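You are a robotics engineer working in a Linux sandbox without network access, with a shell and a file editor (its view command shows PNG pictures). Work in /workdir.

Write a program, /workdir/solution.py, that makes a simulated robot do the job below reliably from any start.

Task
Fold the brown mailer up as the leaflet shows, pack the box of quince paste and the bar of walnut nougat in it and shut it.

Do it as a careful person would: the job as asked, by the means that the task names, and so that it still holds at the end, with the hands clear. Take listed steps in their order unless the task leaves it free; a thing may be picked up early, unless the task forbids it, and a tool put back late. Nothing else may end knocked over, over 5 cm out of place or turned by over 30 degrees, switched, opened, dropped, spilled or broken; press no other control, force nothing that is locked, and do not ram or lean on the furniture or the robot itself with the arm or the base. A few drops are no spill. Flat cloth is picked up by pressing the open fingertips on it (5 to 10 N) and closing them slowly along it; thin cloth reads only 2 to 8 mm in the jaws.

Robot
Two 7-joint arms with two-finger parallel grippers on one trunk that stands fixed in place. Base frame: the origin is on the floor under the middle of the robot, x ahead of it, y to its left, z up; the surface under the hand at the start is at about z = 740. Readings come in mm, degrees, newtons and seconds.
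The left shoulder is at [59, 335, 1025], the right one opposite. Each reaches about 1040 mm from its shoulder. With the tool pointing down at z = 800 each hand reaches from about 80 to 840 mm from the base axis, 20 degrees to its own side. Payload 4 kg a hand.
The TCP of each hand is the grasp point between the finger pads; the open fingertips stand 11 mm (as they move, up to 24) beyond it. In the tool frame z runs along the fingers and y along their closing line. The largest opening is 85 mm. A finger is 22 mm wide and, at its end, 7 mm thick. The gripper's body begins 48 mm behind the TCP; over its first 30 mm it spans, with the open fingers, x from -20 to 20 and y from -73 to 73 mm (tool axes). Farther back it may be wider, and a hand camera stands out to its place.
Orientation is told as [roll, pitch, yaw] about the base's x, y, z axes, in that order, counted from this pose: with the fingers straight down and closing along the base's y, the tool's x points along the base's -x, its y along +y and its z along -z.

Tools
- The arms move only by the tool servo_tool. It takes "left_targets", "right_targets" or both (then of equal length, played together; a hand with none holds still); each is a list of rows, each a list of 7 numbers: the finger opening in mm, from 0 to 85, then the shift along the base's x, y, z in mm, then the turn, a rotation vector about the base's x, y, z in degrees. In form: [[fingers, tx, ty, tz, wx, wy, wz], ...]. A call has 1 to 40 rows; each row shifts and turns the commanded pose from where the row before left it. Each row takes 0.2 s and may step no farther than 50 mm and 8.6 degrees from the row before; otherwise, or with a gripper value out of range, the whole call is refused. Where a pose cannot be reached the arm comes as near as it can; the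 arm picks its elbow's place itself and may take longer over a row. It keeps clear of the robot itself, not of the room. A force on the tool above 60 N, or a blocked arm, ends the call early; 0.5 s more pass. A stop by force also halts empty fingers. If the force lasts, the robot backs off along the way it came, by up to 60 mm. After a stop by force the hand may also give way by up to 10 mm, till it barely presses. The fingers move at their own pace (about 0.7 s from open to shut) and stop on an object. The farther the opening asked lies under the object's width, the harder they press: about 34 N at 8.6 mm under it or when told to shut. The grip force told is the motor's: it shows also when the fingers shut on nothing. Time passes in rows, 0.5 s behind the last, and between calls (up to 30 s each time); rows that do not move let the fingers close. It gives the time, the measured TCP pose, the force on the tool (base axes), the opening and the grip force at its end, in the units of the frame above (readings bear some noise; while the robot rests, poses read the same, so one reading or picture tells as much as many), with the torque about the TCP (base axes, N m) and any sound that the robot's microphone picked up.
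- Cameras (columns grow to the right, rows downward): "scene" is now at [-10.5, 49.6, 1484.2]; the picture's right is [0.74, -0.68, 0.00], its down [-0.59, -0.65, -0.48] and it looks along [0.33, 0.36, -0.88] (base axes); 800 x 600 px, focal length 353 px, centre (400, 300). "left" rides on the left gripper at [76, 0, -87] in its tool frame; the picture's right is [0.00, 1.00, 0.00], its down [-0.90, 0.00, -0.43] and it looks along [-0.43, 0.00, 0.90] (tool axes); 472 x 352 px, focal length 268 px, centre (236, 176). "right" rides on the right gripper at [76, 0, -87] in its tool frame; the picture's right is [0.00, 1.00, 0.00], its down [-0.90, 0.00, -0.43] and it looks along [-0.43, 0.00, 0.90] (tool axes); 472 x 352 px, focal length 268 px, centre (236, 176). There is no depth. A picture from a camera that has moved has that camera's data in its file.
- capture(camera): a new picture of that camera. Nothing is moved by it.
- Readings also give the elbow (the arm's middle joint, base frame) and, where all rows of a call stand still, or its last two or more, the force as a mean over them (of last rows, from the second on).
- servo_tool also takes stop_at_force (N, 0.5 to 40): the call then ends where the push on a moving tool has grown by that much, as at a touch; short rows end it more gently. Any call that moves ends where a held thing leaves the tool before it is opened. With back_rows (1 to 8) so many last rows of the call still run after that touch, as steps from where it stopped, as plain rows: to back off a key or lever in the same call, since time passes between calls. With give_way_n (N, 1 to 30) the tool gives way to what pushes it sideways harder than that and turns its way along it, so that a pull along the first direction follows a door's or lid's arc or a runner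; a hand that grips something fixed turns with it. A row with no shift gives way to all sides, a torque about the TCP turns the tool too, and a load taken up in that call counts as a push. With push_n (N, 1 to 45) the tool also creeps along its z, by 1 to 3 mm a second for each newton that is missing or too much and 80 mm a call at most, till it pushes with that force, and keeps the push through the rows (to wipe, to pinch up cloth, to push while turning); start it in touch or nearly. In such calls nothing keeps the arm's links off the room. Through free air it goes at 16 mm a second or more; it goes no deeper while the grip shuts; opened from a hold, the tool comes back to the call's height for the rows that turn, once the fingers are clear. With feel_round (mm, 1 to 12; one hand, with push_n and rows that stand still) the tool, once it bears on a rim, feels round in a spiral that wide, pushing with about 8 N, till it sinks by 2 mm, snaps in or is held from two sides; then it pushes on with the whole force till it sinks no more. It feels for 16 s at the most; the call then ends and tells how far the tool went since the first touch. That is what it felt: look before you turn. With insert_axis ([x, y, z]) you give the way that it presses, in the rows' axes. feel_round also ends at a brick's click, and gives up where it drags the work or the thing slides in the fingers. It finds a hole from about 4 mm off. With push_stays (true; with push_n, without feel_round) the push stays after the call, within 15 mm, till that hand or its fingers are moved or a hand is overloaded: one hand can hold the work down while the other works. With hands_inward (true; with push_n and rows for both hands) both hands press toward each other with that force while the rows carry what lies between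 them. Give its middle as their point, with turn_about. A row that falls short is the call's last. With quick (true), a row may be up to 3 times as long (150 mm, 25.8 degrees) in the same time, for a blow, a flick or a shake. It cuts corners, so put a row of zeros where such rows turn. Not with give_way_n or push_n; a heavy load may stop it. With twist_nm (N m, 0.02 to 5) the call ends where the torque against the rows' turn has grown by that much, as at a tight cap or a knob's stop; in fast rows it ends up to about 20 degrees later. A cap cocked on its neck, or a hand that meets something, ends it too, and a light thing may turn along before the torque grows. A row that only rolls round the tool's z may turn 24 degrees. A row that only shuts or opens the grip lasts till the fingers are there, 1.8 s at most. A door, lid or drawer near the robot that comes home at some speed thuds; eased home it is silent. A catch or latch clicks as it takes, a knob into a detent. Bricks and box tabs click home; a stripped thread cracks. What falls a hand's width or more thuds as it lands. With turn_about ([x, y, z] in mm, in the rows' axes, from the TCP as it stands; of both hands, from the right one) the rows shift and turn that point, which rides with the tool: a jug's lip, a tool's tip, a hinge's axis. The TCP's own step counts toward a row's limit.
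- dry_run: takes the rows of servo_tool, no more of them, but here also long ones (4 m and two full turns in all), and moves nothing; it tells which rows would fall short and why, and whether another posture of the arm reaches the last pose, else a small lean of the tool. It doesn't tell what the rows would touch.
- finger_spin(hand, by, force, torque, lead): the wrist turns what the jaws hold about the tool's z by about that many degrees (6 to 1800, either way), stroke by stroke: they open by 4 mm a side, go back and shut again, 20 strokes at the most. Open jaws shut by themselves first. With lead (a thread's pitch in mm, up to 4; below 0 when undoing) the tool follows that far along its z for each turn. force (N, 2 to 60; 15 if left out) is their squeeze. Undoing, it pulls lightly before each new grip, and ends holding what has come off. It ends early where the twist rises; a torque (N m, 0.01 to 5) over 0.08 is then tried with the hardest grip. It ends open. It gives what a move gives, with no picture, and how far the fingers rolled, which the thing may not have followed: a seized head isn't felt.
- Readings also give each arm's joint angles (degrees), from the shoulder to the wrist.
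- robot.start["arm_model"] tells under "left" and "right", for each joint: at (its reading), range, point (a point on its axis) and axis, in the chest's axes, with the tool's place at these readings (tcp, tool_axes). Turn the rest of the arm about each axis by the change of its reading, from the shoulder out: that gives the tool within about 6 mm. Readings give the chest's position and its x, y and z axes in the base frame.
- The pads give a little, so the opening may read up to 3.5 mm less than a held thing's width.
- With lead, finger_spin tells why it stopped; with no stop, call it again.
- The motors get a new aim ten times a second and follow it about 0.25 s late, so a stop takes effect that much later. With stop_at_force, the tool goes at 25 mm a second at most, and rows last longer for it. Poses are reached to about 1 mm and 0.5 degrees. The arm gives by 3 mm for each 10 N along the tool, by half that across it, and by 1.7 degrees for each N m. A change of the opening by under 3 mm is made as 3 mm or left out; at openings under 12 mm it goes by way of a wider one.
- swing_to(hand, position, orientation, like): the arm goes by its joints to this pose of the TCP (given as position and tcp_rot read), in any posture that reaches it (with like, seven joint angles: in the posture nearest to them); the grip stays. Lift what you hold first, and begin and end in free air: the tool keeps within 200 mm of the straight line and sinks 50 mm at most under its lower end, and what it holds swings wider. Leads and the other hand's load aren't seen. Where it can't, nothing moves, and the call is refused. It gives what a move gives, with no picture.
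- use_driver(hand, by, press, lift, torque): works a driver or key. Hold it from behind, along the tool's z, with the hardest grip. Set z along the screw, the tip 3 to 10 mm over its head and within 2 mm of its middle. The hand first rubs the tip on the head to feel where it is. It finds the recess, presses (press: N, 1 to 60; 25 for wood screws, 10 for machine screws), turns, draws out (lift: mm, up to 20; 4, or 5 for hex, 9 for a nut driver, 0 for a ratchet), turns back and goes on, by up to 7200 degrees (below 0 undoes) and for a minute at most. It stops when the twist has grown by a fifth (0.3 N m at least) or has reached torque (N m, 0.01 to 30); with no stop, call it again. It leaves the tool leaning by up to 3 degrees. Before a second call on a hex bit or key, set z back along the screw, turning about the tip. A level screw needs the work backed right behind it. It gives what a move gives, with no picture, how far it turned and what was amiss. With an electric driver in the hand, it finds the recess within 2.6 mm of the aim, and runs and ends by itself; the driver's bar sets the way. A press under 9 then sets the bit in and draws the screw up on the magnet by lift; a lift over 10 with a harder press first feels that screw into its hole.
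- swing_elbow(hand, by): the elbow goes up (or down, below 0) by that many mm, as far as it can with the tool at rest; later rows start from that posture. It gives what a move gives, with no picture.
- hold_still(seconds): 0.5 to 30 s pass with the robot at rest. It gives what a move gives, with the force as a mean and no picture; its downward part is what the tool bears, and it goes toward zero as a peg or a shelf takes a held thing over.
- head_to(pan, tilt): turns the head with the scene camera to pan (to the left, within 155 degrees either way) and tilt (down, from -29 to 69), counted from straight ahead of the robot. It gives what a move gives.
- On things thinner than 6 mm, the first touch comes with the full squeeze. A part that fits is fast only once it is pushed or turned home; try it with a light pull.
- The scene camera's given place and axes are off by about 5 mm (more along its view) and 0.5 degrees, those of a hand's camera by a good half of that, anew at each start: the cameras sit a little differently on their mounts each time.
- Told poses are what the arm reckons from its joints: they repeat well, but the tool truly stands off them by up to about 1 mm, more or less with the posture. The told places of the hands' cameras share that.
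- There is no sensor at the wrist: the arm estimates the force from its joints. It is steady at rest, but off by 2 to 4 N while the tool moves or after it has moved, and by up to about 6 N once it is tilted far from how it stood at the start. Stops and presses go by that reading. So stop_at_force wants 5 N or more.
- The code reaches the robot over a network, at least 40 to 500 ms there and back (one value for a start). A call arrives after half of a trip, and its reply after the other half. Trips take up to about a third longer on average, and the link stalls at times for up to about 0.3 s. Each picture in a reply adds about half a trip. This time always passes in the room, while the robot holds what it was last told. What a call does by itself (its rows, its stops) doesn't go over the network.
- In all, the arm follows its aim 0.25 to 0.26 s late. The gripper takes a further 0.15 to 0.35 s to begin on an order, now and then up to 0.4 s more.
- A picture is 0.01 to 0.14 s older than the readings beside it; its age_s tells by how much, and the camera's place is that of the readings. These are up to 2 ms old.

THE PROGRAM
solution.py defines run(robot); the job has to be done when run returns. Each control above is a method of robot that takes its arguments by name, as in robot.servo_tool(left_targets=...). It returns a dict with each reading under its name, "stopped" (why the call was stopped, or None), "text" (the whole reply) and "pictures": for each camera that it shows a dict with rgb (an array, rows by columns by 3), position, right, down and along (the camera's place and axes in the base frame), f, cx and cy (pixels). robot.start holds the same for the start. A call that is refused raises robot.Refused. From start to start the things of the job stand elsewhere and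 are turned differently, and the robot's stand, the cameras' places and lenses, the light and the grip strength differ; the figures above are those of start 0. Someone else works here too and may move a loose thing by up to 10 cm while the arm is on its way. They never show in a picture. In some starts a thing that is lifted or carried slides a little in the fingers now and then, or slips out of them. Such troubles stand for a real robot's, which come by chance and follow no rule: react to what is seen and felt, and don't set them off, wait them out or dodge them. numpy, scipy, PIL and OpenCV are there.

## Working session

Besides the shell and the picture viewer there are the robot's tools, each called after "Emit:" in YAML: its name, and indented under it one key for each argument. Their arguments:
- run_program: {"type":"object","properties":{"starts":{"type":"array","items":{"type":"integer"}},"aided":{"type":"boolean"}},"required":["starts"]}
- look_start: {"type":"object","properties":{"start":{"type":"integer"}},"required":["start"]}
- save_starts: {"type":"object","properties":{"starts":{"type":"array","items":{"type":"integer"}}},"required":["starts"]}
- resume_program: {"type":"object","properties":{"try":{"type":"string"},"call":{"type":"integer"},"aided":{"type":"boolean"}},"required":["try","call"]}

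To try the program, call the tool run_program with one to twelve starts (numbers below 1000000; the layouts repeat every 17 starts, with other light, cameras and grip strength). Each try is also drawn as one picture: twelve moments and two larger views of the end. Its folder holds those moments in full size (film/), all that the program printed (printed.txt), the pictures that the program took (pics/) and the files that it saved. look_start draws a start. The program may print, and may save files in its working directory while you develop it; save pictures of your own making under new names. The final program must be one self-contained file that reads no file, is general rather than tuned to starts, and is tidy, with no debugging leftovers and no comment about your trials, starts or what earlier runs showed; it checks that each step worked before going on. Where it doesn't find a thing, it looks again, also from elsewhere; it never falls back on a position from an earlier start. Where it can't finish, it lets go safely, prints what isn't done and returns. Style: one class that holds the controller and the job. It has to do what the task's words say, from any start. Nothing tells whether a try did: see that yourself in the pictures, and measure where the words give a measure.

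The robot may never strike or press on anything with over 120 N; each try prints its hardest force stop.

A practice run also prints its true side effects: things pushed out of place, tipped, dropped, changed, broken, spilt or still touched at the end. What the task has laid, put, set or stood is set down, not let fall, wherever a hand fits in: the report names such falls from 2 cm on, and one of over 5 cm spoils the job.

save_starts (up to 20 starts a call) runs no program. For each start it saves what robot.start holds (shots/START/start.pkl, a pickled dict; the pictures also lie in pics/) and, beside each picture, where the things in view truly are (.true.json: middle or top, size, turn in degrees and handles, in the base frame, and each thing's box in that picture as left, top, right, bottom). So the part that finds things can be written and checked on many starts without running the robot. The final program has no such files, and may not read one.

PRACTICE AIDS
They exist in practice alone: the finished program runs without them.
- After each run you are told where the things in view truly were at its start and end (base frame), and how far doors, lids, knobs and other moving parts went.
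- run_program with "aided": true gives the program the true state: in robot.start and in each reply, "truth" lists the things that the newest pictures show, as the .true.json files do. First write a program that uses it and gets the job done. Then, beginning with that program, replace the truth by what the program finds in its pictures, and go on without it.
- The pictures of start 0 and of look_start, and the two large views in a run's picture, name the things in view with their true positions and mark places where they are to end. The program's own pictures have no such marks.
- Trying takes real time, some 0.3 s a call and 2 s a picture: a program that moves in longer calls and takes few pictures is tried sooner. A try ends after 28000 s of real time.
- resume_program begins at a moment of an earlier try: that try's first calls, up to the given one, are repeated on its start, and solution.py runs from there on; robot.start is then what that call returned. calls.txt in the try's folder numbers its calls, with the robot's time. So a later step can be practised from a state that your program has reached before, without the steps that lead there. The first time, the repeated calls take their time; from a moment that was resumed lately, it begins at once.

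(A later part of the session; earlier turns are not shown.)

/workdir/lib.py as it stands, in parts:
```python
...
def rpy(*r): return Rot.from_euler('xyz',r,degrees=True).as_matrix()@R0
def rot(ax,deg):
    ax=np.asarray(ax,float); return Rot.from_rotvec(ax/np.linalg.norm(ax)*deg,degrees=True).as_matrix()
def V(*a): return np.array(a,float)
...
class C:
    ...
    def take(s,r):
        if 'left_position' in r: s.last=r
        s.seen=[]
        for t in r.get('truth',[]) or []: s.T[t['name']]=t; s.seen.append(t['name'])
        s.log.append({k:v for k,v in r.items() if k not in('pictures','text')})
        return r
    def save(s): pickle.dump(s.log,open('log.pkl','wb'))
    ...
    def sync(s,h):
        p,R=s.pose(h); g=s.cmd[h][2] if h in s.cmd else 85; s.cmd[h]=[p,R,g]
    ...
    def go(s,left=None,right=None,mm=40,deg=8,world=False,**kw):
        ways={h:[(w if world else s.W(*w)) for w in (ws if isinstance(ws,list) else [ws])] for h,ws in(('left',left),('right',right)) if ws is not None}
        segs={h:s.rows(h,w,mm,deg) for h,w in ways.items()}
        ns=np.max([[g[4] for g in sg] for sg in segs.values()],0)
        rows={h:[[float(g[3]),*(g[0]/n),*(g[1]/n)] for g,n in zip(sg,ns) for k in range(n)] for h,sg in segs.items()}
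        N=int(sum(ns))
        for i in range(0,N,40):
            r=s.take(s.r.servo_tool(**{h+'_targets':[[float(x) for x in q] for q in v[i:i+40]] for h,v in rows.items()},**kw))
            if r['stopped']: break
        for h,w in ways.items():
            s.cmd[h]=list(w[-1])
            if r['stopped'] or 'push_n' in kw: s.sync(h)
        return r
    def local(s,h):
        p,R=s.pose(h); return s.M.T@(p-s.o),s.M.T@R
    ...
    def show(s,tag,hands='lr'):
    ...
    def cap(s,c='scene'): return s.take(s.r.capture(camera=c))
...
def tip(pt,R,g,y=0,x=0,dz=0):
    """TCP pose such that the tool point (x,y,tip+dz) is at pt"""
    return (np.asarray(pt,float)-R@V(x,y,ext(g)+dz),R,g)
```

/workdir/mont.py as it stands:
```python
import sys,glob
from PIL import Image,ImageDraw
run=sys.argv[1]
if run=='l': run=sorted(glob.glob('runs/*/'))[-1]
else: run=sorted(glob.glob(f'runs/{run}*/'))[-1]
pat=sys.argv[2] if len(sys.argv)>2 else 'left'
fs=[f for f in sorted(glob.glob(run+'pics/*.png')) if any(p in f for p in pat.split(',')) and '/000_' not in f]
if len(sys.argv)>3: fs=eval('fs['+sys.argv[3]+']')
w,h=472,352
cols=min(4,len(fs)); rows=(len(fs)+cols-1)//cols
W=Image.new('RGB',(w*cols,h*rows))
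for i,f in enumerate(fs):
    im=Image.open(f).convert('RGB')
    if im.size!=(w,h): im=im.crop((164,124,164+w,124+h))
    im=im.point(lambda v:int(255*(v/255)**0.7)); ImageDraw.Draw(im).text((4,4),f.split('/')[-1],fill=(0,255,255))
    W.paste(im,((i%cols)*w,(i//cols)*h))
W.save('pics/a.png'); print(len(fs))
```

Emit:
run_program:
  starts: [5]
  aided: true

```text
start 5: the program ran to its end; ended at 31 s after 22 calls; force stops 0; side effects: gift is still touched; picture: runs/012_start5/film.png
truly, at the start (base frame, mm): brown mailer middle [368.0, 281.0, 741.0], turned -101.0 degrees; box of quince paste middle [404.0, -133.0, 753.0], turned -89.0 degrees; brown mailer inside top [372.0, 280.0, 743.0], turned -101.0 degrees; bar of walnut nougat middle [418.0, -256.0, 753.0], turned -78.0 degrees; brown mailer left back ear middle [476.0, 377.0, 741.0], turned to 0.0 degrees (shut 90.0, open 0.0); brown mailer left wall top middle [399.0, 440.0, 741.0], turned to 0.0 degrees (shut 90.0, open 0.0); brown mailer left outer wall middle [392.0, 405.0, 741.0], turned to -0.0 degrees (shut 90.0, open 0.0); brown mailer left inner wall middle [406.0, 475.0, 741.0], turned to 0.0 degrees (shut 90.0, open 0.0); brown mailer right inner wall middle [331.0, 88.0, 741.0], turned to 0.0 degrees (shut 90.0, open 0.0); brown mailer left lid wing middle [562.0, 352.0, 741.0], turned to 0.0 degrees (shut 90.0, open 0.0); brown mailer right wall top middle [338.0, 122.0, 741.0], turned to 0.0 degrees (shut 90.0, open 0.0); brown mailer back wall middle [456.0, 264.0, 741.0], turned to -0.0 degrees (shut 90.0, open 0.0); walnut sweets tray middle [412.0, -201.0, 746.0], turned -173.0 degrees; brown mailer left front ear middle [304.0, 411.0, 741.0], turned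 to -0.0 degrees (shut 90.0, open 0.0); brown mailer lid middle [542.0, 248.0, 741.0], turned to -0.0 degrees (shut 90.0, open 0.0); brown mailer right outer wall middle [344.0, 157.0, 741.0], turned to -0.0 degrees (shut 90.0, open 0.0)
truly, at the end (base frame, mm): brown mailer middle [371.0, 281.0, 741.0], turned -101.0 degrees; box of quince paste middle [404.0, -133.0, 753.0], turned -89.0 degrees; brown mailer inside top [375.0, 280.0, 743.0], turned -101.0 degrees; bar of walnut nougat middle [418.0, -256.0, 753.0], turned -78.0 degrees; brown mailer back wall middle [459.0, 264.0, 741.0], turned to -0.0 degrees (shut 90.0, open 0.0); brown mailer front wall middle [284.0, 297.0, 743.0], turned to 3.3 degrees (shut 90.0, open 0.0); brown mailer right front ear middle [264.0, 184.0, 743.0], turned to 0.0 degrees (shut 90.0, open 0.0); brown mailer right back ear middle [436.0, 152.0, 742.0], turned to 0.0 degrees (shut 90.0, open 0.0); brown mailer right outer wall middle [348.0, 157.0, 742.0], turned to 0.0 degrees (shut 90.0, open 0.0); brown mailer lid middle [545.0, 248.0, 742.0], turned to 0.0 degrees (shut 90.0, open 0.0); brown mailer left front ear middle [306.0, 410.0, 743.0], turned to 0.0 degrees (shut 90.0, open 0.0); brown mailer left outer wall middle [394.0, 405.0, 742.0], turned to 0.0 degrees (shut 90.0, open 0.0); brown mailer right wall top middle [342.0, 122.0, 742.0], turned to -0.0 degrees (shut 90.0, open 0.0); brown mailer right lid wing middle [526.0, 144.0, 742.0], turned to 0.0 degrees (shut 90.0, open 0.0); brown mailer left wall top middle [401.0, 440.0, 742.0], turned to 0.0 degrees (shut 90.0, open 0.0); brown mailer right inner wall middle [335.0, 87.0, 742.0], turned to -0.0 degrees (shut 90.0, open 0.0)
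truly, parts that move: brown mailer left back ear turns from 90 (shut) to 0 (open) degrees: 0 at the start, 0 to 0 on the way, 0 at the end; brown mailer left wall top turns from 90 (shut) to 0 (open) degrees: 0 at the start, 0 to 0 on the way, 0 at the end; brown mailer left outer wall turns from 90 (shut) to 0 (open) degrees: -0 at the start, -0 to -0 on the way, 0 at the end; brown mailer left inner wall turns from 90 (shut) to 0 (open) degrees: 0 at the start, 0 to 0 on the way, 0 at the end; brown mailer right inner wall turns from 90 (shut) to 0 (open) degrees: 0 at the start, 0 to 0 on the way, -0 at the end; brown mailer left lid wing turns from 90 (shut) to 0 (open) degrees: 0 at the start, 0 to 0 on the way, 0 at the end; brown mailer right wall top turns from 90 (shut) to 0 (open) degrees: 0 at the start, 0 to 0 on the way, -0 at the end; brown mailer back wall turns from 90 (shut) to 0 (open) degrees: -0 at the start, -0 to -0 on the way, -0 at the end
[368. 281. 740.] -10.850104629797377
[1] above | l [44.5, -16.9, 79.7] e=1.4 F[0.0, -0.1, -1.9] g0.0/28.8 | r [-92.6, -23.8, 77.9] e=1.6 F[-1.7, 0.9, -1.6] g70.4/0.0 | m[0, 0, 1] y-0 t0 
[2] pin | l [45.1, -16.7, 27.1] e=11.3 F[-2.7, -0.0, 25.3] g0.0/28.2 | r [-92.7, -25.0, 26.6] e=0.5 F[-1.3, -0.5, -0.3] g70.0/0.1 | m[0, 0, 1] y-0 t0 
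[3] down | r [-90.4, -24.4, 18.7] e=0.8 F[-1.1, -0.9, 0.4] g70.4/1.0 | m[0, 0, 1] y-0 t0 
[4] push | l [46.5, -16.1, 27.2] e=11.5 F[-0.1, -1.8, 26.2] g0.0/28.8 | r [-84.0, -24.4, 18.1] e=9.8 F[-10.4, -0.2, 0.3] g71.6/6.0 | m[2, 0, 1] y-0 t0 
[6] th3 | r [-83.6, -24.3, 19.2] e=10.0 F[-10.9, 0.0, -0.8] g71.6/5.2 | m[2, 0, 1] y-0 t0 F=2
[8] th6 | r [-83.2, -24.4, 20.4] e=10.3 F[-11.8, -1.7, -3.0] g71.6/5.3 | m[2, 0, 1] y-0 t0 F=4
[10] th10 | r [-82.0, -24.2, 23.3] e=10.1 F[-12.5, -1.1, -1.0] g71.6/5.1 | m[2, 0, 1] y-0 t0 F=7
[12] th15 | r [-80.9, -24.4, 26.1] e=10.4 F[-11.6, 2.3, -3.1] g71.6/3.9 | m[2, 0, 1] y-0 t0 F=11
[14] th20 | r [-78.3, -25.1, 28.2] e=9.9 F[-10.8, -0.9, -3.0] g71.2/4.3 | m[3, 1, 1] y-0 t0 F=14
[16] th25 | r [-76.5, -24.6, 31.4] e=10.2 F[-11.4, -0.4, -2.8] g71.2/4.7 | m[3, 1, 1] y-0 t0 F=18
[18] th30 | r [-65.0, -24.4, 35.8] e=1.1 F[0.0, 0.8, -2.1] g70.4/0.2 | m[3, 1, 1] y-0 t0 F=3
[21] rel | r [-74.3, -24.2, 52.2] e=1.3 F[-1.3, 0.2, -1.2] g70.0/0.1 | m[3, 1, 1] y-0 t0 F=3
[22] wait | r [-74.0, -24.3, 52.3] e=1.1 F[-1.2, 0.2, -0.9] g70.4/0.0 | m[3, 1, 1] y-0 t0 F=3
```

```bash
cd /workdir; cat > ex/e4.py <<'E'
def run(robot):
    c=C(robot); c.o=V(371,281,740); c.a=-10.9; c.M=rot(Z,c.a); c.cmd['left'][2]=0; c.cmd['right'][2]=70
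    def B(th,push,phi,g=70,y=-25,dz=0,under=1.2):
        t=np.radians(th); r=64.5-push
        R=rot(Y,phi)@rpy(0,0,90)
        return tip((-56.5-r*np.cos(t)-under*np.sin(t),y,1.5-under*np.cos(t)+r*np.sin(t)+dz),R,g,y=g/2)
    c.go(right=[B(40,-16,16),B(0,-10,-8,dz=20),B(0,-6,-8,dz=.7)],mm=10); c.show('down','r')
    c.go(right=B(0,10,-8,dz=.7),mm=2); c.show('push','r')
    for th in (5,10,15,20,25,30,40):
        c.go(right=B(th,10,-8),mm=2,deg=1); c.show(f'th{th}','r')
    c.go(right=B(0,-10,-8,dz=35),mm=2,deg=1); c.show(f'rel','r')
    c.take(robot.hold_still(seconds=5)); c.show('wait','r')
    R=rot(Y,-20)@rpy(0,0,90)
    c.go(right=tip((-130,-25,12),R,70,y=35),mm=10); c.show('low','r')
    for x,z in((-110,14),(-100,20),(-90,28),(-80,35),(-70,35),(-60,35)):
        c.go(right=tip((x,-25,z),R,70,y=35),mm=3); c.take(robot.hold_still(seconds=.5)); c.show(f'x{x}','r')
    c.cap('right')
    c.save()
E
./mk e4
```

```text
(no output)
```

Emit:
resume_program:
  try: "012_start5"
  call: 22
  aided: true

```text
start 5: the program ran to its end; ended at 69 s after 25 calls; force stops 0; side effects: gift is still touched; picture: runs/013_start5/film.png
truly, at the start (base frame, mm): brown mailer middle [368.0, 281.0, 741.0], turned -101.0 degrees; box of quince paste middle [404.0, -133.0, 753.0], turned -89.0 degrees; brown mailer inside top [372.0, 280.0, 743.0], turned -101.0 degrees; bar of walnut nougat middle [418.0, -256.0, 753.0], turned -78.0 degrees; brown mailer left back ear middle [476.0, 377.0, 741.0], turned to 0.0 degrees (shut 90.0, open 0.0); brown mailer left wall top middle [399.0, 440.0, 741.0], turned to 0.0 degrees (shut 90.0, open 0.0); brown mailer left outer wall middle [392.0, 405.0, 741.0], turned to -0.0 degrees (shut 90.0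, open 0.0); brown mailer left inner wall middle [406.0, 475.0, 741.0], turned to 0.0 degrees (shut 90.0, open 0.0); brown mailer right inner wall middle [331.0, 88.0, 741.0], turned to 0.0 degrees (shut 90.0, open 0.0); brown mailer left lid wing middle [562.0, 352.0, 741.0], turned to 0.0 degrees (shut 90.0, open 0.0); brown mailer right wall top middle [338.0, 122.0, 741.0], turned to 0.0 degrees (shut 90.0, open 0.0); brown mailer back wall middle [456.0, 264.0, 741.0], turned to -0.0 degrees (shut 90.0, open 0.0); walnut sweets tray middle [412.0, -201.0, 746.0], turned -173.0 degrees; brown mailer left front ear middle [304.0, 411.0, 741.0], turned to -0.0 degrees (shut 90.0, open 0.0); brown mailer lid middle [542.0, 248.0, 741.0], turned to -0.0 degrees (shut 90.0, open 0.0); brown mailer right outer wall middle [344.0, 157.0, 741.0], turned to -0.0 degrees (shut 90.0, open 0.0)
truly, at the end (base frame, mm): brown mailer middle [371.0, 281.0, 741.0], turned -100.0 degrees; box of quince paste middle [404.0, -133.0, 753.0], turned -89.0 degrees; brown mailer inside top [375.0, 280.0, 743.0], turned -100.0 degrees; bar of walnut nougat middle [418.0, -256.0, 753.0], turned -78.0 degrees; brown mailer back wall middle [459.0, 264.0, 741.0], turned to 0.0 degrees (shut 90.0, open 0.0); brown mailer front wall middle [285.0, 297.0, 750.0], turned to 14.9 degrees (shut 90.0, open 0.0); brown mailer right back ear middle [437.0, 152.0, 742.0], turned to 0.0 degrees (shut 90.0, open 0.0); brown mailer right outer wall middle [348.0, 157.0, 742.0], turned to 0.0 degrees (shut 90.0, open 0.0); brown mailer right front ear middle [265.0, 183.0, 750.0], turned to 0.0 degrees (shut 90.0, open 0.0); brown mailer lid middle [545.0, 248.0, 742.0], turned to 0.0 degrees (shut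 90.0, open 0.0); brown mailer left back ear middle [478.0, 378.0, 742.0], turned to 0.0 degrees (shut 90.0, open 0.0); brown mailer left outer wall middle [394.0, 405.0, 742.0], turned to 0.0 degrees (shut 90.0, open 0.0); brown mailer right wall top middle [342.0, 121.0, 742.0], turned to -0.0 degrees (shut 90.0, open 0.0); brown mailer right lid wing middle [526.0, 144.0, 742.0], turned to 0.0 degrees (shut 90.0, open 0.0); brown mailer left front ear middle [307.0, 409.0, 750.0], turned to 0.0 degrees (shut 90.0, open 0.0); brown mailer left lid wing middle [564.0, 353.0, 742.0], turned to 0.0 degrees (shut 90.0, open 0.0)
truly, parts that move: brown mailer left back ear turns from 90 (shut) to 0 (open) degrees: 0 at the start, 0 to 0 on the way, 0 at the end; brown mailer left wall top turns from 90 (shut) to 0 (open) degrees: 0 at the start, 0 to 0 on the way, 0 at the end; brown mailer left outer wall turns from 90 (shut) to 0 (open) degrees: -0 at the start, -0 to -0 on the way, 0 at the end; brown mailer left inner wall turns from 90 (shut) to 0 (open) degrees: 0 at the start, 0 to 0 on the way, 0 at the end; brown mailer right inner wall turns from 90 (shut) to 0 (open) degrees: 0 at the start, 0 to 0 on the way, 0 at the end; brown mailer left lid wing turns from 90 (shut) to 0 (open) degrees: 0 at the start, 0 to 0 on the way, 0 at the end; brown mailer right wall top turns from 90 (shut) to 0 (open) degrees: 0 at the start, 0 to 0 on the way, -0 at the end; brown mailer back wall turns from 90 (shut) to 0 (open) degrees: -0 at the start, -0 to -0 on the way, 0 at the end
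[1] down | r [-94.3, -25.7, 21.7] e=0.8 F[-2.0, 0.6, -1.4] g70.0/0.1 | m[0, 0, 1] y-0 t0 F=3
[2] push | r [-86.8, -24.9, 22.0] e=8.2 F[-10.2, 1.6, -1.6] g71.6/5.0 | m[0, 0, 1] y-0 t0 F=4
[3] th5 | r [-86.2, -25.0, 25.6] e=7.8 F[-9.9, -1.0, -2.5] g71.6/4.6 | m[0, 0, 1] y-0 t0 F=8
[4] th10 | r [-85.7, -24.7, 30.0] e=7.7 F[-8.5, 0.2, -3.8] g71.2/3.2 | m[0, 0, 1] y-0 t0 F=12
[5] th15 | r [-84.8, -24.7, 34.8] e=7.7 F[-8.8, 0.9, -2.9] g71.2/4.6 | m[0, 0, 1] y-0 t0 F=16
[6] th20 | r [-83.3, -24.9, 39.5] e=7.6 F[-8.8, -0.2, -2.1] g71.2/3.7 | m[0, 0, 1] y-0 t0 F=20
[7] th25 | r [-81.5, -25.0, 44.1] e=7.5 F[-8.9, 2.2, -3.5] g71.2/3.8 | m[0, 0, 1] y-0 t0 F=24
[8] th30 | r [-79.4, -24.8, 48.6] e=7.6 F[-10.4, 1.1, -2.3] g71.2/3.9 | m[0, 0, 1] y1 t0 F=29
[9] th40 | r [-73.5, -25.0, 57.7] e=7.0 F[-7.9, 2.8, -3.1] g71.2/3.7 | m[0, 0, 1] y1 t0 F=38
[10] rel | r [-87.4, -25.3, 57.1] e=11.2 F[0.0, 0.8, -0.8] g70.4/0.0 | m[0, 0, 1] y1 t0 F=15
[11] wait | r [-87.4, -25.3, 57.1] e=11.2 F[-0.0, 1.2, -0.7] g70.4/0.0 | m[0, 0, 1] y1 t0 F=15
[12] low | r [-87.4, -25.4, 57.1] e=23.6 F[-0.1, 1.3, -0.8] g70.4/0.1 | m[0, 0, 1] y1 t0 F=15 !! right hand out of reach, approached as far as the arm can: row 1 (row 1: the arm would meet the other arm; short by 9.0 mm and 6.0 degrees)
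[14] x-110 | r [-67.3, -25.0, 58.8] e=23.4 F[-1.0, 1.1, -1.8] g70.4/0.0 | m[0, 0, 1] y1 t0 F=15
[16] x-100 | r [-57.5, -24.9, 65.4] e=23.7 F[-1.7, 0.3, -2.3] g70.4/0.0 | m[0, 0, 1] y1 t0 F=15
[18] x-90 | r [-47.7, -25.0, 73.3] e=23.5 F[-1.2, -0.1, -1.9] g70.4/0.0 | m[0, 0, 1] y1 t0 F=15
[20] x-80 | r [-36.8, -25.6, 79.9] e=23.8 F[-1.5, 0.3, -1.1] g70.4/0.1 | m[0, 0, 1] y1 t0 F=15
[22] x-70 | r [-26.7, -25.0, 79.9] e=23.9 F[-1.0, 0.2, -1.7] g70.0/0.2 | m[0, 0, 1] y1 t0 F=15
[24] x-60 | r [-17.0, -25.1, 80.6] e=24.2 F[-1.8, -0.6, -1.2] g70.4/0.1 | m[0, 0, 1] y1 t0 F=15
```

```bash
cd /workdir; python3 - <<'E'
s=open('lib.py').read()
s=s.replace("""            if r['stopped']: break
""","""            if r['stopped'] or 'out of reach' in r['text']: break
""").replace("""            if r['stopped'] or 'push_n' in kw: s.sync(h)
        return r""","""            if 'push_n' in kw or h+' hand out of reach' in r['text']: s.sync(h)
        if r['stopped']: s.sync('left'); s.sync('right')
        return r""")
open('lib.py','w').write(s)
E
tail -30 runs/013_start5/calls.txt | head -18; cat > ex/e5.py <<'E'
def run(robot):
    c=C(robot); c.o=V(371,281,740); c.a=-10.5; c.M=rot(Z,c.a); c.cmd['left'][2]=0; c.cmd['right'][2]=70
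    p,R=c.local('left')
    c.go(left=[(p+[0,0,30],R,0),(p+[100,150,200],R,0)]); c.show('away')
    def G(th,g,r=45,y=-25,dz=0,dn=0,xt=0):
        t=np.radians(th); u=V(-np.cos(t),0,np.sin(t)); n=V(np.sin(t),0,np.cos(t))
        R=rot(Y,th-90+xt)@rpy(0,0,90)
        return (V(-56.5,y,1.5+dz)+u*r+n*dn,R,g)
    # lower finger tip under the flap
    def U(x,z,th,g): return tip((x,-25,z),rot(Y,th-90)@rpy(0,0,90),g,y=g/2+7)
    c.go(right=[U(-150,60,50,40),U(-135,3,50,40)],mm=15); c.show('low','r')
    c.go(right=U(-118,3,50,40),mm=5); c.show('in','r'); c.cap('right')
    c.go(right=U(-105,3,50,40),mm=5); c.show('in','r')
    c.go(right=U(-95,10,50,30),mm=5); c.show('in','r');c.cap('right')
    c.go(right=U(-92,14,50,15),mm=5); c.show('in','r')
    c.go(right=U(-92,14,50,0),mm=5); c.show('grip','r');c.cap('right')
    c.save()
E
./mk e5
```

```text
18 24.7 s hold_still
19 24.8 s capture
20 24.9 s capture
21 27.4 s servo_tool
22 31.0 s hold_still
23 32.7 s servo_tool
24 34.9 s servo_tool
25 36.1 s servo_tool
26 37.3 s servo_tool
27 38.4 s servo_tool
28 39.5 s servo_tool
29 40.7 s servo_tool
30 41.8 s servo_tool
31 43.4 s servo_tool
32 47.1 s servo_tool
33 52.7 s hold_still
34 53.4 s servo_tool
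35 55.3 s servo_tool
```

Emit:
resume_program:
  try: "013_start5"
  call: 33
  aided: true

```text
start 5: the program ran to its end; ended at 62 s after 10 calls; force stops 0; side effects: none; picture: runs/014_start5/film.png
truly, at the start (base frame, mm): brown mailer middle [368.0, 281.0, 741.0], turned -101.0 degrees; box of quince paste middle [404.0, -133.0, 753.0], turned -89.0 degrees; brown mailer inside top [372.0, 280.0, 743.0], turned -101.0 degrees; bar of walnut nougat middle [418.0, -256.0, 753.0], turned -78.0 degrees; brown mailer left back ear middle [476.0, 377.0, 741.0], turned to 0.0 degrees (shut 90.0, open 0.0); brown mailer left wall top middle [399.0, 440.0, 741.0], turned to 0.0 degrees (shut 90.0, open 0.0); brown mailer left outer wall middle [392.0, 405.0, 741.0], turned to -0.0 degrees (shut 90.0, open 0.0); brown mailer left inner wall middle [406.0, 475.0, 741.0], turned to 0.0 degrees (shut 90.0, open 0.0); brown mailer right inner wall middle [331.0, 88.0, 741.0], turned to 0.0 degrees (shut 90.0, open 0.0); brown mailer left lid wing middle [562.0, 352.0, 741.0], turned to 0.0 degrees (shut 90.0, open 0.0); brown mailer right wall top middle [338.0, 122.0, 741.0], turned to 0.0 degrees (shut 90.0, open 0.0); brown mailer back wall middle [456.0, 264.0, 741.0], turned to -0.0 degrees (shut 90.0, open 0.0); walnut sweets tray middle [412.0, -201.0, 746.0], turned -173.0 degrees; brown mailer left front ear middle [304.0, 411.0, 741.0], turned to -0.0 degrees (shut 90.0, open 0.0); brown mailer lid middle [542.0, 248.0, 741.0], turned to -0.0 degrees (shut 90.0, open 0.0); brown mailer right outer wall middle [344.0, 157.0, 741.0], turned to -0.0 degrees (shut 90.0, open 0.0)
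truly, at the end (base frame, mm): brown mailer middle [371.0, 281.0, 741.0], turned -101.0 degrees; brown mailer inside top [375.0, 280.0, 743.0], turned -101.0 degrees; brown mailer front wall middle [285.0, 297.0, 750.0], turned to 14.9 degrees (shut 90.0, open 0.0); brown mailer right front ear middle [265.0, 184.0, 750.0], turned to 0.0 degrees (shut 90.0, open 0.0); brown mailer left front ear middle [307.0, 410.0, 750.0], turned to 0.0 degrees (shut 90.0, open 0.0); brown mailer right outer wall middle [348.0, 157.0, 742.0], turned to 0.0 degrees (shut 90.0, open 0.0); brown mailer left outer wall middle [394.0, 405.0, 742.0], turned to 0.0 degrees (shut 90.0, open 0.0); brown mailer back wall middle [458.0, 265.0, 741.0], turned to -0.0 degrees (shut 90.0, open 0.0); brown mailer right inner wall middle [335.0, 87.0, 742.0], turned to -0.0 degrees (shut 90.0, open 0.0); brown mailer left lid wing middle [564.0, 353.0, 742.0], turned to 0.0 degrees (shut 90.0, open 0.0); brown mailer left back ear middle [478.0, 378.0, 742.0], turned to 0.0 degrees (shut 90.0, open 0.0); brown mailer right back ear middle [436.0, 152.0, 742.0], turned to 0.0 degrees (shut 90.0, open 0.0); brown mailer lid middle [544.0, 249.0, 742.0], turned to 0.0 degrees (shut 90.0, open 0.0); brown mailer left inner wall middle [407.0, 475.0, 742.0], turned to -0.0 degrees (shut 90.0, open 0.0); brown mailer tuck flap middle [627.0, 233.0, 742.0], turned to -0.0 degrees (shut 90.0, open 0.0); brown mailer right lid wing middle [525.0, 144.0, 742.0], turned to 0.0 degrees (shut 90.0, open 0.0)
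truly, parts that move: brown mailer left back ear turns from 90 (shut) to 0 (open) degrees: 0 at the start, 0 to 0 on the way, 0 at the end; brown mailer left wall top turns from 90 (shut) to 0 (open) degrees: 0 at the start, 0 to 0 on the way, -0 at the end; brown mailer left outer wall turns from 90 (shut) to 0 (open) degrees: -0 at the start, -0 to -0 on the way, 0 at the end; brown mailer left inner wall turns from 90 (shut) to 0 (open) degrees: 0 at the start, 0 to 0 on the way, -0 at the end; brown mailer right inner wall turns from 90 (shut) to 0 (open) degrees: 0 at the start, 0 to 0 on the way, -0 at the end; brown mailer left lid wing turns from 90 (shut) to 0 (open) degrees: 0 at the start, 0 to 0 on the way, 0 at the end; brown mailer right wall top turns from 90 (shut) to 0 (open) degrees: 0 at the start, 0 to 0 on the way, -0 at the end; brown mailer back wall turns from 90 (shut) to 0 (open) degrees: -0 at the start, -0 to -0 on the way, -0 at the end
[1] away | l [141.4, 132.5, 215.9] e=11.8 F[-2.8, 0.1, -1.9] g0.0/28.4 | r [-87.3, -24.2, 57.1] e=0.3 F[-0.1, 1.2, -0.7] g70.4/0.1 | m[0, 0, 1] y-0 t0 F=15
[2] low | r [-110.6, -24.4, 72.8] e=0.0 F[0.2, 1.2, -2.6] g40.4/0.1 | m[0, 0, 1] y-0 t0 F=15 !! right hand out of reach, approached as far as the arm can: row 3 (row 3: the arm would meet the other arm; short by 13.0 mm and 6.0 degrees)
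[3] in | r [-110.5, -24.5, 71.5] e=0.0 F[-1.5, 1.5, -2.9] g40.4/0.0 | m[0, 0, 1] y-0 t0 F=15 !! right hand out of reach, approached as far as the arm can: row 1 (row 1: the arm would meet the other arm; short by 4.0 mm and 2.0 degrees)
[5] in | r [-110.6, -24.5, 71.8] e=0.0 F[-1.4, 1.5, -2.9] g40.4/0.0 | m[0, 0, 1] y-0 t0 F=15 !! right hand out of reach, approached as far as the arm can: row 1 (row 1: the arm would meet the other arm; short by 4.0 mm and 2.0 degrees)
[6] in | r [-110.6, -24.5, 71.8] e=0.0 F[-1.5, 1.6, -2.8] g30.4/0.0 | m[0, 0, 1] y-0 t0 F=15 !! right hand out of reach, approached as far as the arm can: row 1 (row 1: the arm would meet the other arm; short by 5.0 mm and 3.0 degrees)
[8] in | r [-110.6, -24.5, 71.8] e=0.0 F[-1.2, 1.4, -3.0] g15.2/0.0 | m[0, 0, 1] y-0 t0 F=15 !! right hand out of reach, approached as far as the arm can: row 1 (row 1: the arm would meet the other arm; short by 5.0 mm and 3.0 degrees)
[9] grip | r [-110.6, -24.5, 71.8] e=0.0 F[-1.2, 1.6, -2.9] g0.0/27.8 | m[0, 0, 1] y-0 t0 F=15 !! right hand out of reach, approached as far as the arm can: row 1 (row 1: the arm would meet the other arm; short by 5.0 mm and 2.0 degrees)
```

```bash
cd /workdir; python3 mont.py l right
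```

```text
3
```

View /workdir/pics/a.png

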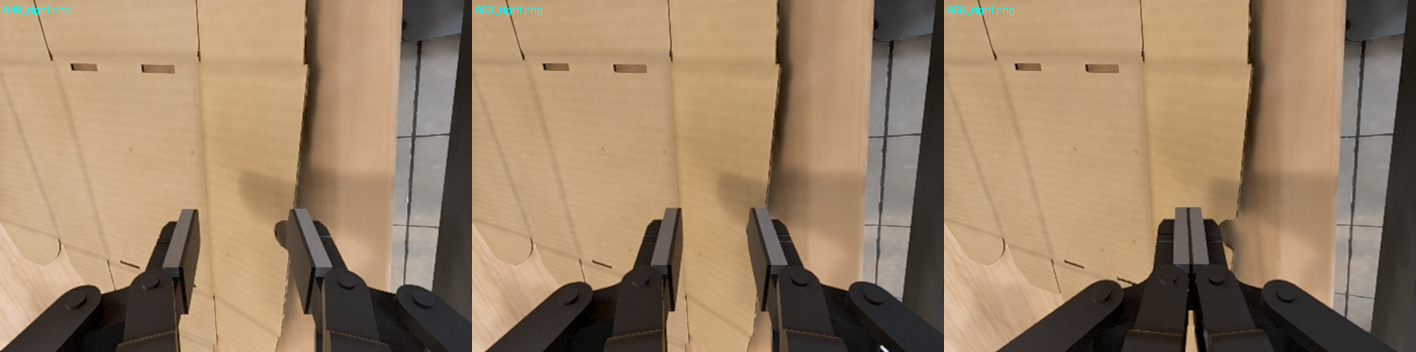

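```bash
cd /workdir; cat > ex/e5.py <<'E'
def run(robot):
    c=C(robot); c.o=V(371,281,740); c.a=-10.5; c.M=rot(Z,c.a); c.cmd['left'][2]=0; c.cmd['right'][2]=70
    p,R=c.local('left')
    c.go(left=(p-[0,0,6],R,0)); c.show('pin')
    def B(th,push,phi,g=70,y=-25,dz=0,under=1.2):
        t=np.radians(th); r=64.5-push
        R=rot(Y,phi)@rpy(0,0,90)
        return tip((-56.5-r*np.cos(t)-under*np.sin(t),y,1.5-under*np.cos(t)+r*np.sin(t)+dz),R,g,y=g/2)
    c.go(right=[B(0,-8,0,dz=40),B(0,-8,0,dz=10)],mm=10); c.show('down','r')
    c.go(right=[B(0,9,0,dz=10),B(20,9,0,dz=-3),B(35,7,0,dz=-5),B(50,4,0,dz=-7),B(60,3,0,dz=-9)],mm=4); c.show('push','r')
    c.go(right=B(60,3,0,dz=-9)); c.show('hold','r')
    c.go(right=B(30,-8,0,dz=-9),mm=5); c.show('rel','r')
    c.go(left=[(p+[0,0,30],R,0),(p+[100,250,200],R,0)]); c.show('away')
    def G(th,g,r=45,y=-25,dz=0,dn=0,xt=0):
        t=np.radians(th); u=V(-np.cos(t),0,np.sin(t)); n=V(np.sin(t),0,np.cos(t))
        R=rot(Y,th-90+xt)@rpy(0,0,90)
        return (V(-56.5,y,1.5+dz)+u*r+n*dn,R,g)
    D=rpy(0,0,90)
    c.go(right=tip((-50,-25,22),D,70,y=-35),mm=10); c.show('pre','r')
    c.go(right=tip((-50,-25,3),D,70,y=-35),mm=10); c.show('pre','r')
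    for g in(60,50,40,30,20,10,0):
        c.go(right=tip((-52,-25,2),D,g,y=-g/2),mm=10); c.show(f'g{g}','r')
    c.cap('right')
    for th in(90,105,120,135):
        c.go(right=G(th,0,r=26,dz=-1),mm=3,deg=3); c.take(robot.hold_still(seconds=1)); c.show(f'th{th}','r'); print(c.M.T@c.last['right_wrist_torque'])
        c.go(right=G(th-10,0,r=26),mm=3,deg=3); c.take(robot.hold_still(seconds=1)); c.show(f'  -10','r'); print(c.M.T@c.last['right_wrist_torque'])
        c.go(right=G(th-25,0,r=26),mm=3,deg=3); c.show(f'  -25','r')
        c.go(right=G(th-25,40,r=32),mm=3,deg=3); c.take(robot.hold_still(seconds=1));c.show(f'  open','r'); print(c.M.T@c.last['right_wrist_torque'])
        c.take(robot.hold_still(seconds=10));c.show(f'  wait','r')
        c.go(right=G(th-25,0,r=26),mm=3,deg=3)
    c.save()
E
./mk e5
```

```text
(no output)
```

Emit:
resume_program:
  try: "013_start5"
  call: 33
  aided: true

```text
start 5: the program ran to its end; ended at 168 s after 52 calls; force stops 0; side effects: gift is still touched; gift front is still touched; picture: runs/015_start5/film.png
truly, at the start (base frame, mm): brown mailer middle [368.0, 281.0, 741.0], turned -101.0 degrees; box of quince paste middle [404.0, -133.0, 753.0], turned -89.0 degrees; brown mailer inside top [372.0, 280.0, 743.0], turned -101.0 degrees; bar of walnut nougat middle [418.0, -256.0, 753.0], turned -78.0 degrees; brown mailer left back ear middle [476.0, 377.0, 741.0], turned to 0.0 degrees (shut 90.0, open 0.0); brown mailer left wall top middle [399.0, 440.0, 741.0], turned to 0.0 degrees (shut 90.0, open 0.0); brown mailer left outer wall middle [392.0, 405.0, 741.0], turned to -0.0 degrees (shut 90.0, open 0.0); brown mailer left inner wall middle [406.0, 475.0, 741.0], turned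 to 0.0 degrees (shut 90.0, open 0.0); brown mailer right inner wall middle [331.0, 88.0, 741.0], turned to 0.0 degrees (shut 90.0, open 0.0); brown mailer left lid wing middle [562.0, 352.0, 741.0], turned to 0.0 degrees (shut 90.0, open 0.0); brown mailer right wall top middle [338.0, 122.0, 741.0], turned to 0.0 degrees (shut 90.0, open 0.0); brown mailer back wall middle [456.0, 264.0, 741.0], turned to -0.0 degrees (shut 90.0, open 0.0); walnut sweets tray middle [412.0, -201.0, 746.0], turned -173.0 degrees; brown mailer left front ear middle [304.0, 411.0, 741.0], turned to -0.0 degrees (shut 90.0, open 0.0); brown mailer lid middle [542.0, 248.0, 741.0], turned to -0.0 degrees (shut 90.0, open 0.0); brown mailer right outer wall middle [344.0, 157.0, 741.0], turned to -0.0 degrees (shut 90.0, open 0.0)
truly, at the end (base frame, mm): brown mailer middle [371.0, 280.0, 741.0], turned -101.0 degrees; box of quince paste middle [404.0, -133.0, 753.0], turned -89.0 degrees; brown mailer inside top [375.0, 279.0, 743.0], turned -101.0 degrees; brown mailer front wall middle [321.0, 290.0, 773.0], turned to 99.1 degrees (shut 90.0, open 0.0); brown mailer right front ear middle [298.0, 177.0, 772.0], turned to 0.0 degrees (shut 90.0, open 0.0); brown mailer right outer wall middle [347.0, 156.0, 742.0], turned to 0.0 degrees (shut 90.0, open 0.0); brown mailer left front ear middle [343.0, 403.0, 772.0], turned to 0.0 degrees (shut 90.0, open 0.0); brown mailer right wall top middle [340.0, 121.0, 742.0], turned to -0.0 degrees (shut 90.0, open 0.0); brown mailer back wall middle [459.0, 262.0, 742.0], turned to 0.0 degrees (shut 90.0, open 0.0); brown mailer left outer wall middle [396.0, 403.0, 742.0], turned to 0.0 degrees (shut 90.0, open 0.0); brown mailer right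 back ear middle [435.0, 150.0, 742.0], turned to 0.0 degrees (shut 90.0, open 0.0); brown mailer right inner wall middle [333.0, 86.0, 742.0], turned to 0.0 degrees (shut 90.0, open 0.0); brown mailer left wall top middle [403.0, 438.0, 742.0], turned to 0.0 degrees (shut 90.0, open 0.0); brown mailer lid middle [545.0, 245.0, 742.0], turned to -0.0 degrees (shut 90.0, open 0.0); brown mailer left inner wall middle [410.0, 473.0, 742.0], turned to 0.0 degrees (shut 90.0, open 0.0); brown mailer left lid wing middle [565.0, 349.0, 742.0], turned to 0.0 degrees (shut 90.0, open 0.0)
truly, parts that move: brown mailer left back ear turns from 90 (shut) to 0 (open) degrees: 0 at the start, 0 to 0 on the way, 0 at the end; brown mailer left wall top turns from 90 (shut) to 0 (open) degrees: 0 at the start, 0 to 0 on the way, 0 at the end; brown mailer left outer wall turns from 90 (shut) to 0 (open) degrees: -0 at the start, -0 to -0 on the way, 0 at the end; brown mailer left inner wall turns from 90 (shut) to 0 (open) degrees: 0 at the start, 0 to 0 on the way, 0 at the end; brown mailer right inner wall turns from 90 (shut) to 0 (open) degrees: 0 at the start, 0 to 0 on the way, 0 at the end; brown mailer left lid wing turns from 90 (shut) to 0 (open) degrees: 0 at the start, 0 to 0 on the way, 0 at the end; brown mailer right wall top turns from 90 (shut) to 0 (open) degrees: 0 at the start, 0 to 0 on the way, -0 at the end; brown mailer back wall turns from 90 (shut) to 0 (open) degrees: -0 at the start, -0 to -0 on the way, 0 at the end
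 m[14, 3, 1] y-0 t0 F=77
[15] g0 | r [-46.2, -22.5, 36.9] e=12.5 F[3.1, 1.1, 12.3] g2.8/32.2 | m[12, 2, 1] y-0 t0 F=88
[18] th90 | r [-50.8, -22.5, 36.9] e=12.1 F[2.9, 0.7, 11.6] g2.8/31.7 | m[7, 2, 1] y-0 t0 F=89
[ 0.0809044  -0.38164706 -0.07      ]
[20]   -10 | r [-57.2, -22.1, 36.1] e=10.2 F[0.8, 0.9, 9.4] g3.2/31.3 | m[7, 2, 1] y-0 t0 F=79
[ 0.1563009  -0.45920587 -0.18      ]
[21]   -25 | r [-65.8, -22.2, 32.9] e=8.5 F[-0.9, 2.3, 8.3] g2.8/31.6 | m[7, 2, 1] y-0 t0 F=64
[23]   open | r [-70.3, -25.2, 30.8] e=0.5 F[0.0, 2.1, -1.0] g40.0/0.0 | m[7, 1, 2] y-0 t0 F=48
[-0.13545252 -0.14714827 -0.09      ]
[24]   wait | r [-70.3, -25.2, 30.8] e=0.5 F[-0.2, 2.0, -0.7] g40.0/0.2 | m[7, 1, 2] y-0 t0 F=48
[27] th105 | r [-47.3, -23.7, 33.8] e=8.7 F[0.5, -1.4, 11.6] g2.8/31.6 | m[2, 2, 1] y-0 t0 F=104
[-0.02288815 -0.37037296  0.08      ]
[29]   -10 | r [-52.6, -23.8, 34.4] e=7.3 F[0.5, -0.7, 11.6] g3.2/31.5 | m[2, 2, 1] y-0 t0 F=95
[-0.26217408 -0.23165654  0.15      ]
[30]   -25 | r [-61.7, -23.7, 33.9] e=6.9 F[-1.2, -1.3, 9.4] g2.8/32.0 | m[2, 2, 1] y-0 t0 F=79
[32]   open | r [-63.0, -25.3, 31.7] e=1.7 F[-1.6, 0.1, -1.6] g40.0/0.4 | m[6, 2, 2] y0 t0 F=57
[ 0.0444573  -0.18499608 -0.12      ]
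[33]   wait | r [-63.0, -25.3, 31.7] e=1.7 F[-2.0, 0.0, -1.6] g40.0/0.0 | m[6, 2, 2] y0 t0 F=57
[36] th120 | r [-46.8, -24.7, 29.9] e=7.6 F[2.8, 2.8, 7.6] g3.2/31.8 | m[-2, 2, 1] y0 t0 F=112
[-0.1496914   0.09429997  0.1       ]
[38]   -10 | r [-51.8, -24.7, 31.5] e=6.9 F[0.4, 0.3, 6.6] g2.8/31.5 | m[-1, 2, 1] y-0 t0 F=103
[ 0.13511256 -0.01563958 -0.17      ]
[39]   -25 | r [-59.2, -24.9, 31.9] e=6.7 F[-2.1, -0.7, 5.6] g2.8/31.5 | m[-1, 2, 2] y-0 t0 F=88
[41]   open | r [-58.5, -26.1, 32.9] e=5.0 F[-0.6, 0.7, -2.2] g40.0/0.5 | m[7, 1, 2] y0 t0 F=64
[-0.07539649  0.07755881 -0.03      ]
[42]   wait | r [-58.5, -26.1, 32.9] e=5.0 F[-0.3, 0.6, -2.4] g40.0/0.4 | m[7, 1, 2] y0 t0 F=64
[45] th135 | r [-47.5, -25.6, 27.4] e=0.1 F[-0.7, 1.0, 8.0] g2.8/31.4 | m[-2, 2, 1] y-0 t0 F=113
[-0.26073253 -0.12968634  0.27      ]
[47]   -10 | r [-47.5, -26.9, 27.2] e=7.6 F[-0.6, 2.8, 8.4] g2.8/31.6 | m[-2, 0, 1] y-0 t0 F=114
[-0.18677759 -0.30921535  0.05      ]
[48]   -25 | r [-54.4, -27.1, 29.3] e=7.8 F[-0.1, -0.4, 4.8] g2.8/31.2 | m[-2, 0, 1] y-0 t0 F=100
[50]   open | r [-53.0, -28.7, 29.7] e=8.6 F[-2.5, 0.5, 0.1] g40.0/0.6 | m[10, -1, 1] y0 t0 F=73
[-0.07281252 -0.15587924  0.03      ]
[51]   wait | r [-52.9, -28.8, 29.6] e=8.5 F[-2.5, 0.3, 0.2] g40.0/0.4 | m[10, -1, 1] y0 t0 F=73
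```

```bash
cd /workdir; ./last | cut -c1-220 | head -24
```

```text
[1] pin | l [44.4, -17.1, 27.1] e=5.7 F[-0.9, -0.4, 39.6] g0.0/28.0 | r [-87.7, -24.7, 57.2] e=0.3 F[-0.1, 1.2, -0.8] g70.4/0.1 | m[0, 0, 1] y0 t0 F=15
[2] down | r [-94.3, -25.1, 25.9] e=0.7 F[0.0, -0.1, -0.9] g70.0/0.1 | m[0, 0, 1] y0 t0 F=15
[3] push | r [-58.9, -25.3, 61.9] e=5.6 F[-6.4, -1.3, 0.0] g71.2/3.9 | m[0, 0, 1] y0 t0 F=54
[4] hold | r [-58.8, -25.2, 62.0] e=5.5 F[-6.3, -1.4, 0.1] g71.2/3.6 | m[0, 0, 1] y0 t0 F=55
[5] rel | r [-85.9, -25.3, 43.3] e=1.2 F[-1.4, 1.8, -1.5] g70.4/0.1 | m[0, 0, 1] y0 t0 F=26
[6] away | l [135.8, 219.8, 206.6] e=0.0 F[-1.2, -0.9, -0.8] g0.0/28.4 | r [-85.3, -25.1, 43.6] e=0.5 F[-1.0, 1.1, -2.3] g70.4/0.1 | m[-1, 0, 1] y-0 t0 F=26 !! left hand out of reach, approached as far as the arm can: ro
[7] pre | r [-85.3, -25.1, 37.5] e=0.7 F[-0.5, 1.4, -2.0] g70.0/0.1 | m[-1, 0, 1] y-0 t0 F=26
[8] pre | r [-85.4, -25.3, 19.2] e=0.5 F[-1.2, 0.7, -0.4] g70.4/0.4 | m[-1, 0, 2] y-0 t0 F=26
[9] g60 | r [-82.4, -25.0, 21.8] e=1.0 F[-2.0, 0.4, 0.5] g60.4/0.2 | m[3, 1, 2] y-0 t0 F=26
[10] g50 | r [-77.4, -24.4, 26.7] e=3.8 F[-2.8, 0.4, 3.9] g49.6/6.3 | m[11, 1, 1] y0 t0 F=30
[11] g40 | r [-73.5, -23.7, 31.7] e=7.4 F[-4.9, -1.7, 8.0] g42.4/10.2 | m[15, 2, 1] y0 t0 F=35
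[12] g30 | r [-64.8, -22.7, 37.5] e=12.3 F[-2.3, -1.9, 13.7] g31.6/9.9 | m[17, 2, 1] y-0 t0 F=52
[13] g20 | r [-56.5, -22.6, 38.4] e=13.6 F[0.5, -2.2, 14.7] g22.4/10.3 | m[17, 2, 1] y-0 t0 F=63
[14] g10 | r [-49.8, -22.3, 37.9] e=13.8 F[3.5, -0.1, 13.3] g11.2/8.8 | m[14, 3, 1] y-0 t0 F=77
[15] g0 | r [-46.2, -22.5, 36.9] e=12.5 F[3.1, 1.1, 12.3] g2.8/32.2 | m[12, 2, 1] y-0 t0 F=88
[18] th90 | r [-50.8, -22.5, 36.9] e=12.1 F[2.9, 0.7, 11.6] g2.8/31.7 | m[7, 2, 1] y-0 t0 F=89
[ 0.0809044  -0.38164706 -0.07      ]
[20]   -10 | r [-57.2, -22.1, 36.1] e=10.2 F[0.8, 0.9, 9.4] g3.2/31.3 | m[7, 2, 1] y-0 t0 F=79
[ 0.1563009  -0.45920587 -0.18      ]
[21]   -25 | r [-65.8, -22.2, 32.9] e=8.5 F[-0.9, 2.3, 8.3] g2.8/31.6 | m[7, 2, 1] y-0 t0 F=64
[23]   open | r [-70.3, -25.2, 30.8] e=0.5 F[0.0, 2.1, -1.0] g40.0/0.0 | m[7, 1, 2] y-0 t0 F=48
[-0.13545252 -0.14714827 -0.09      ]
[24]   wait | r [-70.3, -25.2, 30.8] e=0.5 F[-0.2, 2.0, -0.7] g40.0/0.2 | m[7, 1, 2] y-0 t0 F=48
[27] th105 | r [-47.3, -23.7, 33.8] e=8.7 F[0.5, -1.4, 11.6] g2.8/31.6 | m[2, 2, 1] y-0 t0 F=104
```

```bash
cd /workdir; grep -n . runs/015_start5/calls.txt | sed -n '50,58p;82,86p'; cat > ex/e6.py <<'E'
def run(robot):
    c=C(robot); c.o=V(371,280,740); c.a=-10.8; c.M=rot(Z,c.a); c.cmd['left'][2]=0; c.cmd['right'][2]=0
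    p,R=c.local('right')
    c.go(right=(p,R,50)); c.go(right=(p+[0,0,80],R,50)); c.show('up','r')
    def K(th,r=50,off=12,y=-25):
        t=np.radians(th); u=V(-np.cos(t),0,np.sin(t)); n=V(np.sin(t),0,np.cos(t))
        return V(-56.5,y,1.5)+u*r-n*off
    D=rpy(0,0,0)
    RL=rot(X,-25)@rpy(0,0,-90)
    c.go(left=[tip((40,75,120),RL,0),tip((40,75,20),RL,0)]); c.go(left=tip((40,75,-2),RL,0),mm=4); c.show('pin')
    def P(th,r=50):
        q=K(th,r,1.5,y=-55); return tip(q,D,0,x=-11)
    c.go(right=[tip((-110,-55,120),D,0),tip((-110,-55,50),D,0)]); c.show('behind','r')
    for top in (130,145,160,175):
        c.go(right=[P(t) for t in np.linspace(70,top,8)],mm=10); c.show(f'push {top}')
        c.go(right=[P(t) for t in np.linspace(top,60,8)],mm=10); c.show(f'  rel','r')
    # unfold
    c.go(right=[tip((-110,-55,100),D,0),tip((0,-55,100),D,0),tip((0,-55,50),D,0)]); c.show('inside','r')
    def Q(th,r=50):
        q=K(th,r,-1.5,y=-55); return tip(q,D,0,x=11)
    for low in (80,60,40,20):
        c.go(right=[Q(t) for t in np.linspace(115,low,8)],mm=10); c.show(f'unfold {low}')
        c.go(right=[Q(t) for t in np.linspace(low,118,8)],mm=10); c.show(f'  rel','r')
    c.save()
E
./mk e6
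```

```text
50:50 75.8 s servo_tool
51:51 77.4 s hold_still
52:52 78.8 s servo_tool
53:53 80.4 s hold_still
54:54 81.9 s servo_tool
55:55 83.4 s servo_tool
56:56 84.9 s hold_still
57:57 95.4 s hold_still
58:58 96.9 s servo_tool
82:82 154.6 s servo_tool
83:83 156.1 s hold_still
84:84 166.7 s hold_still
85:85 168.1 s servo_tool
```

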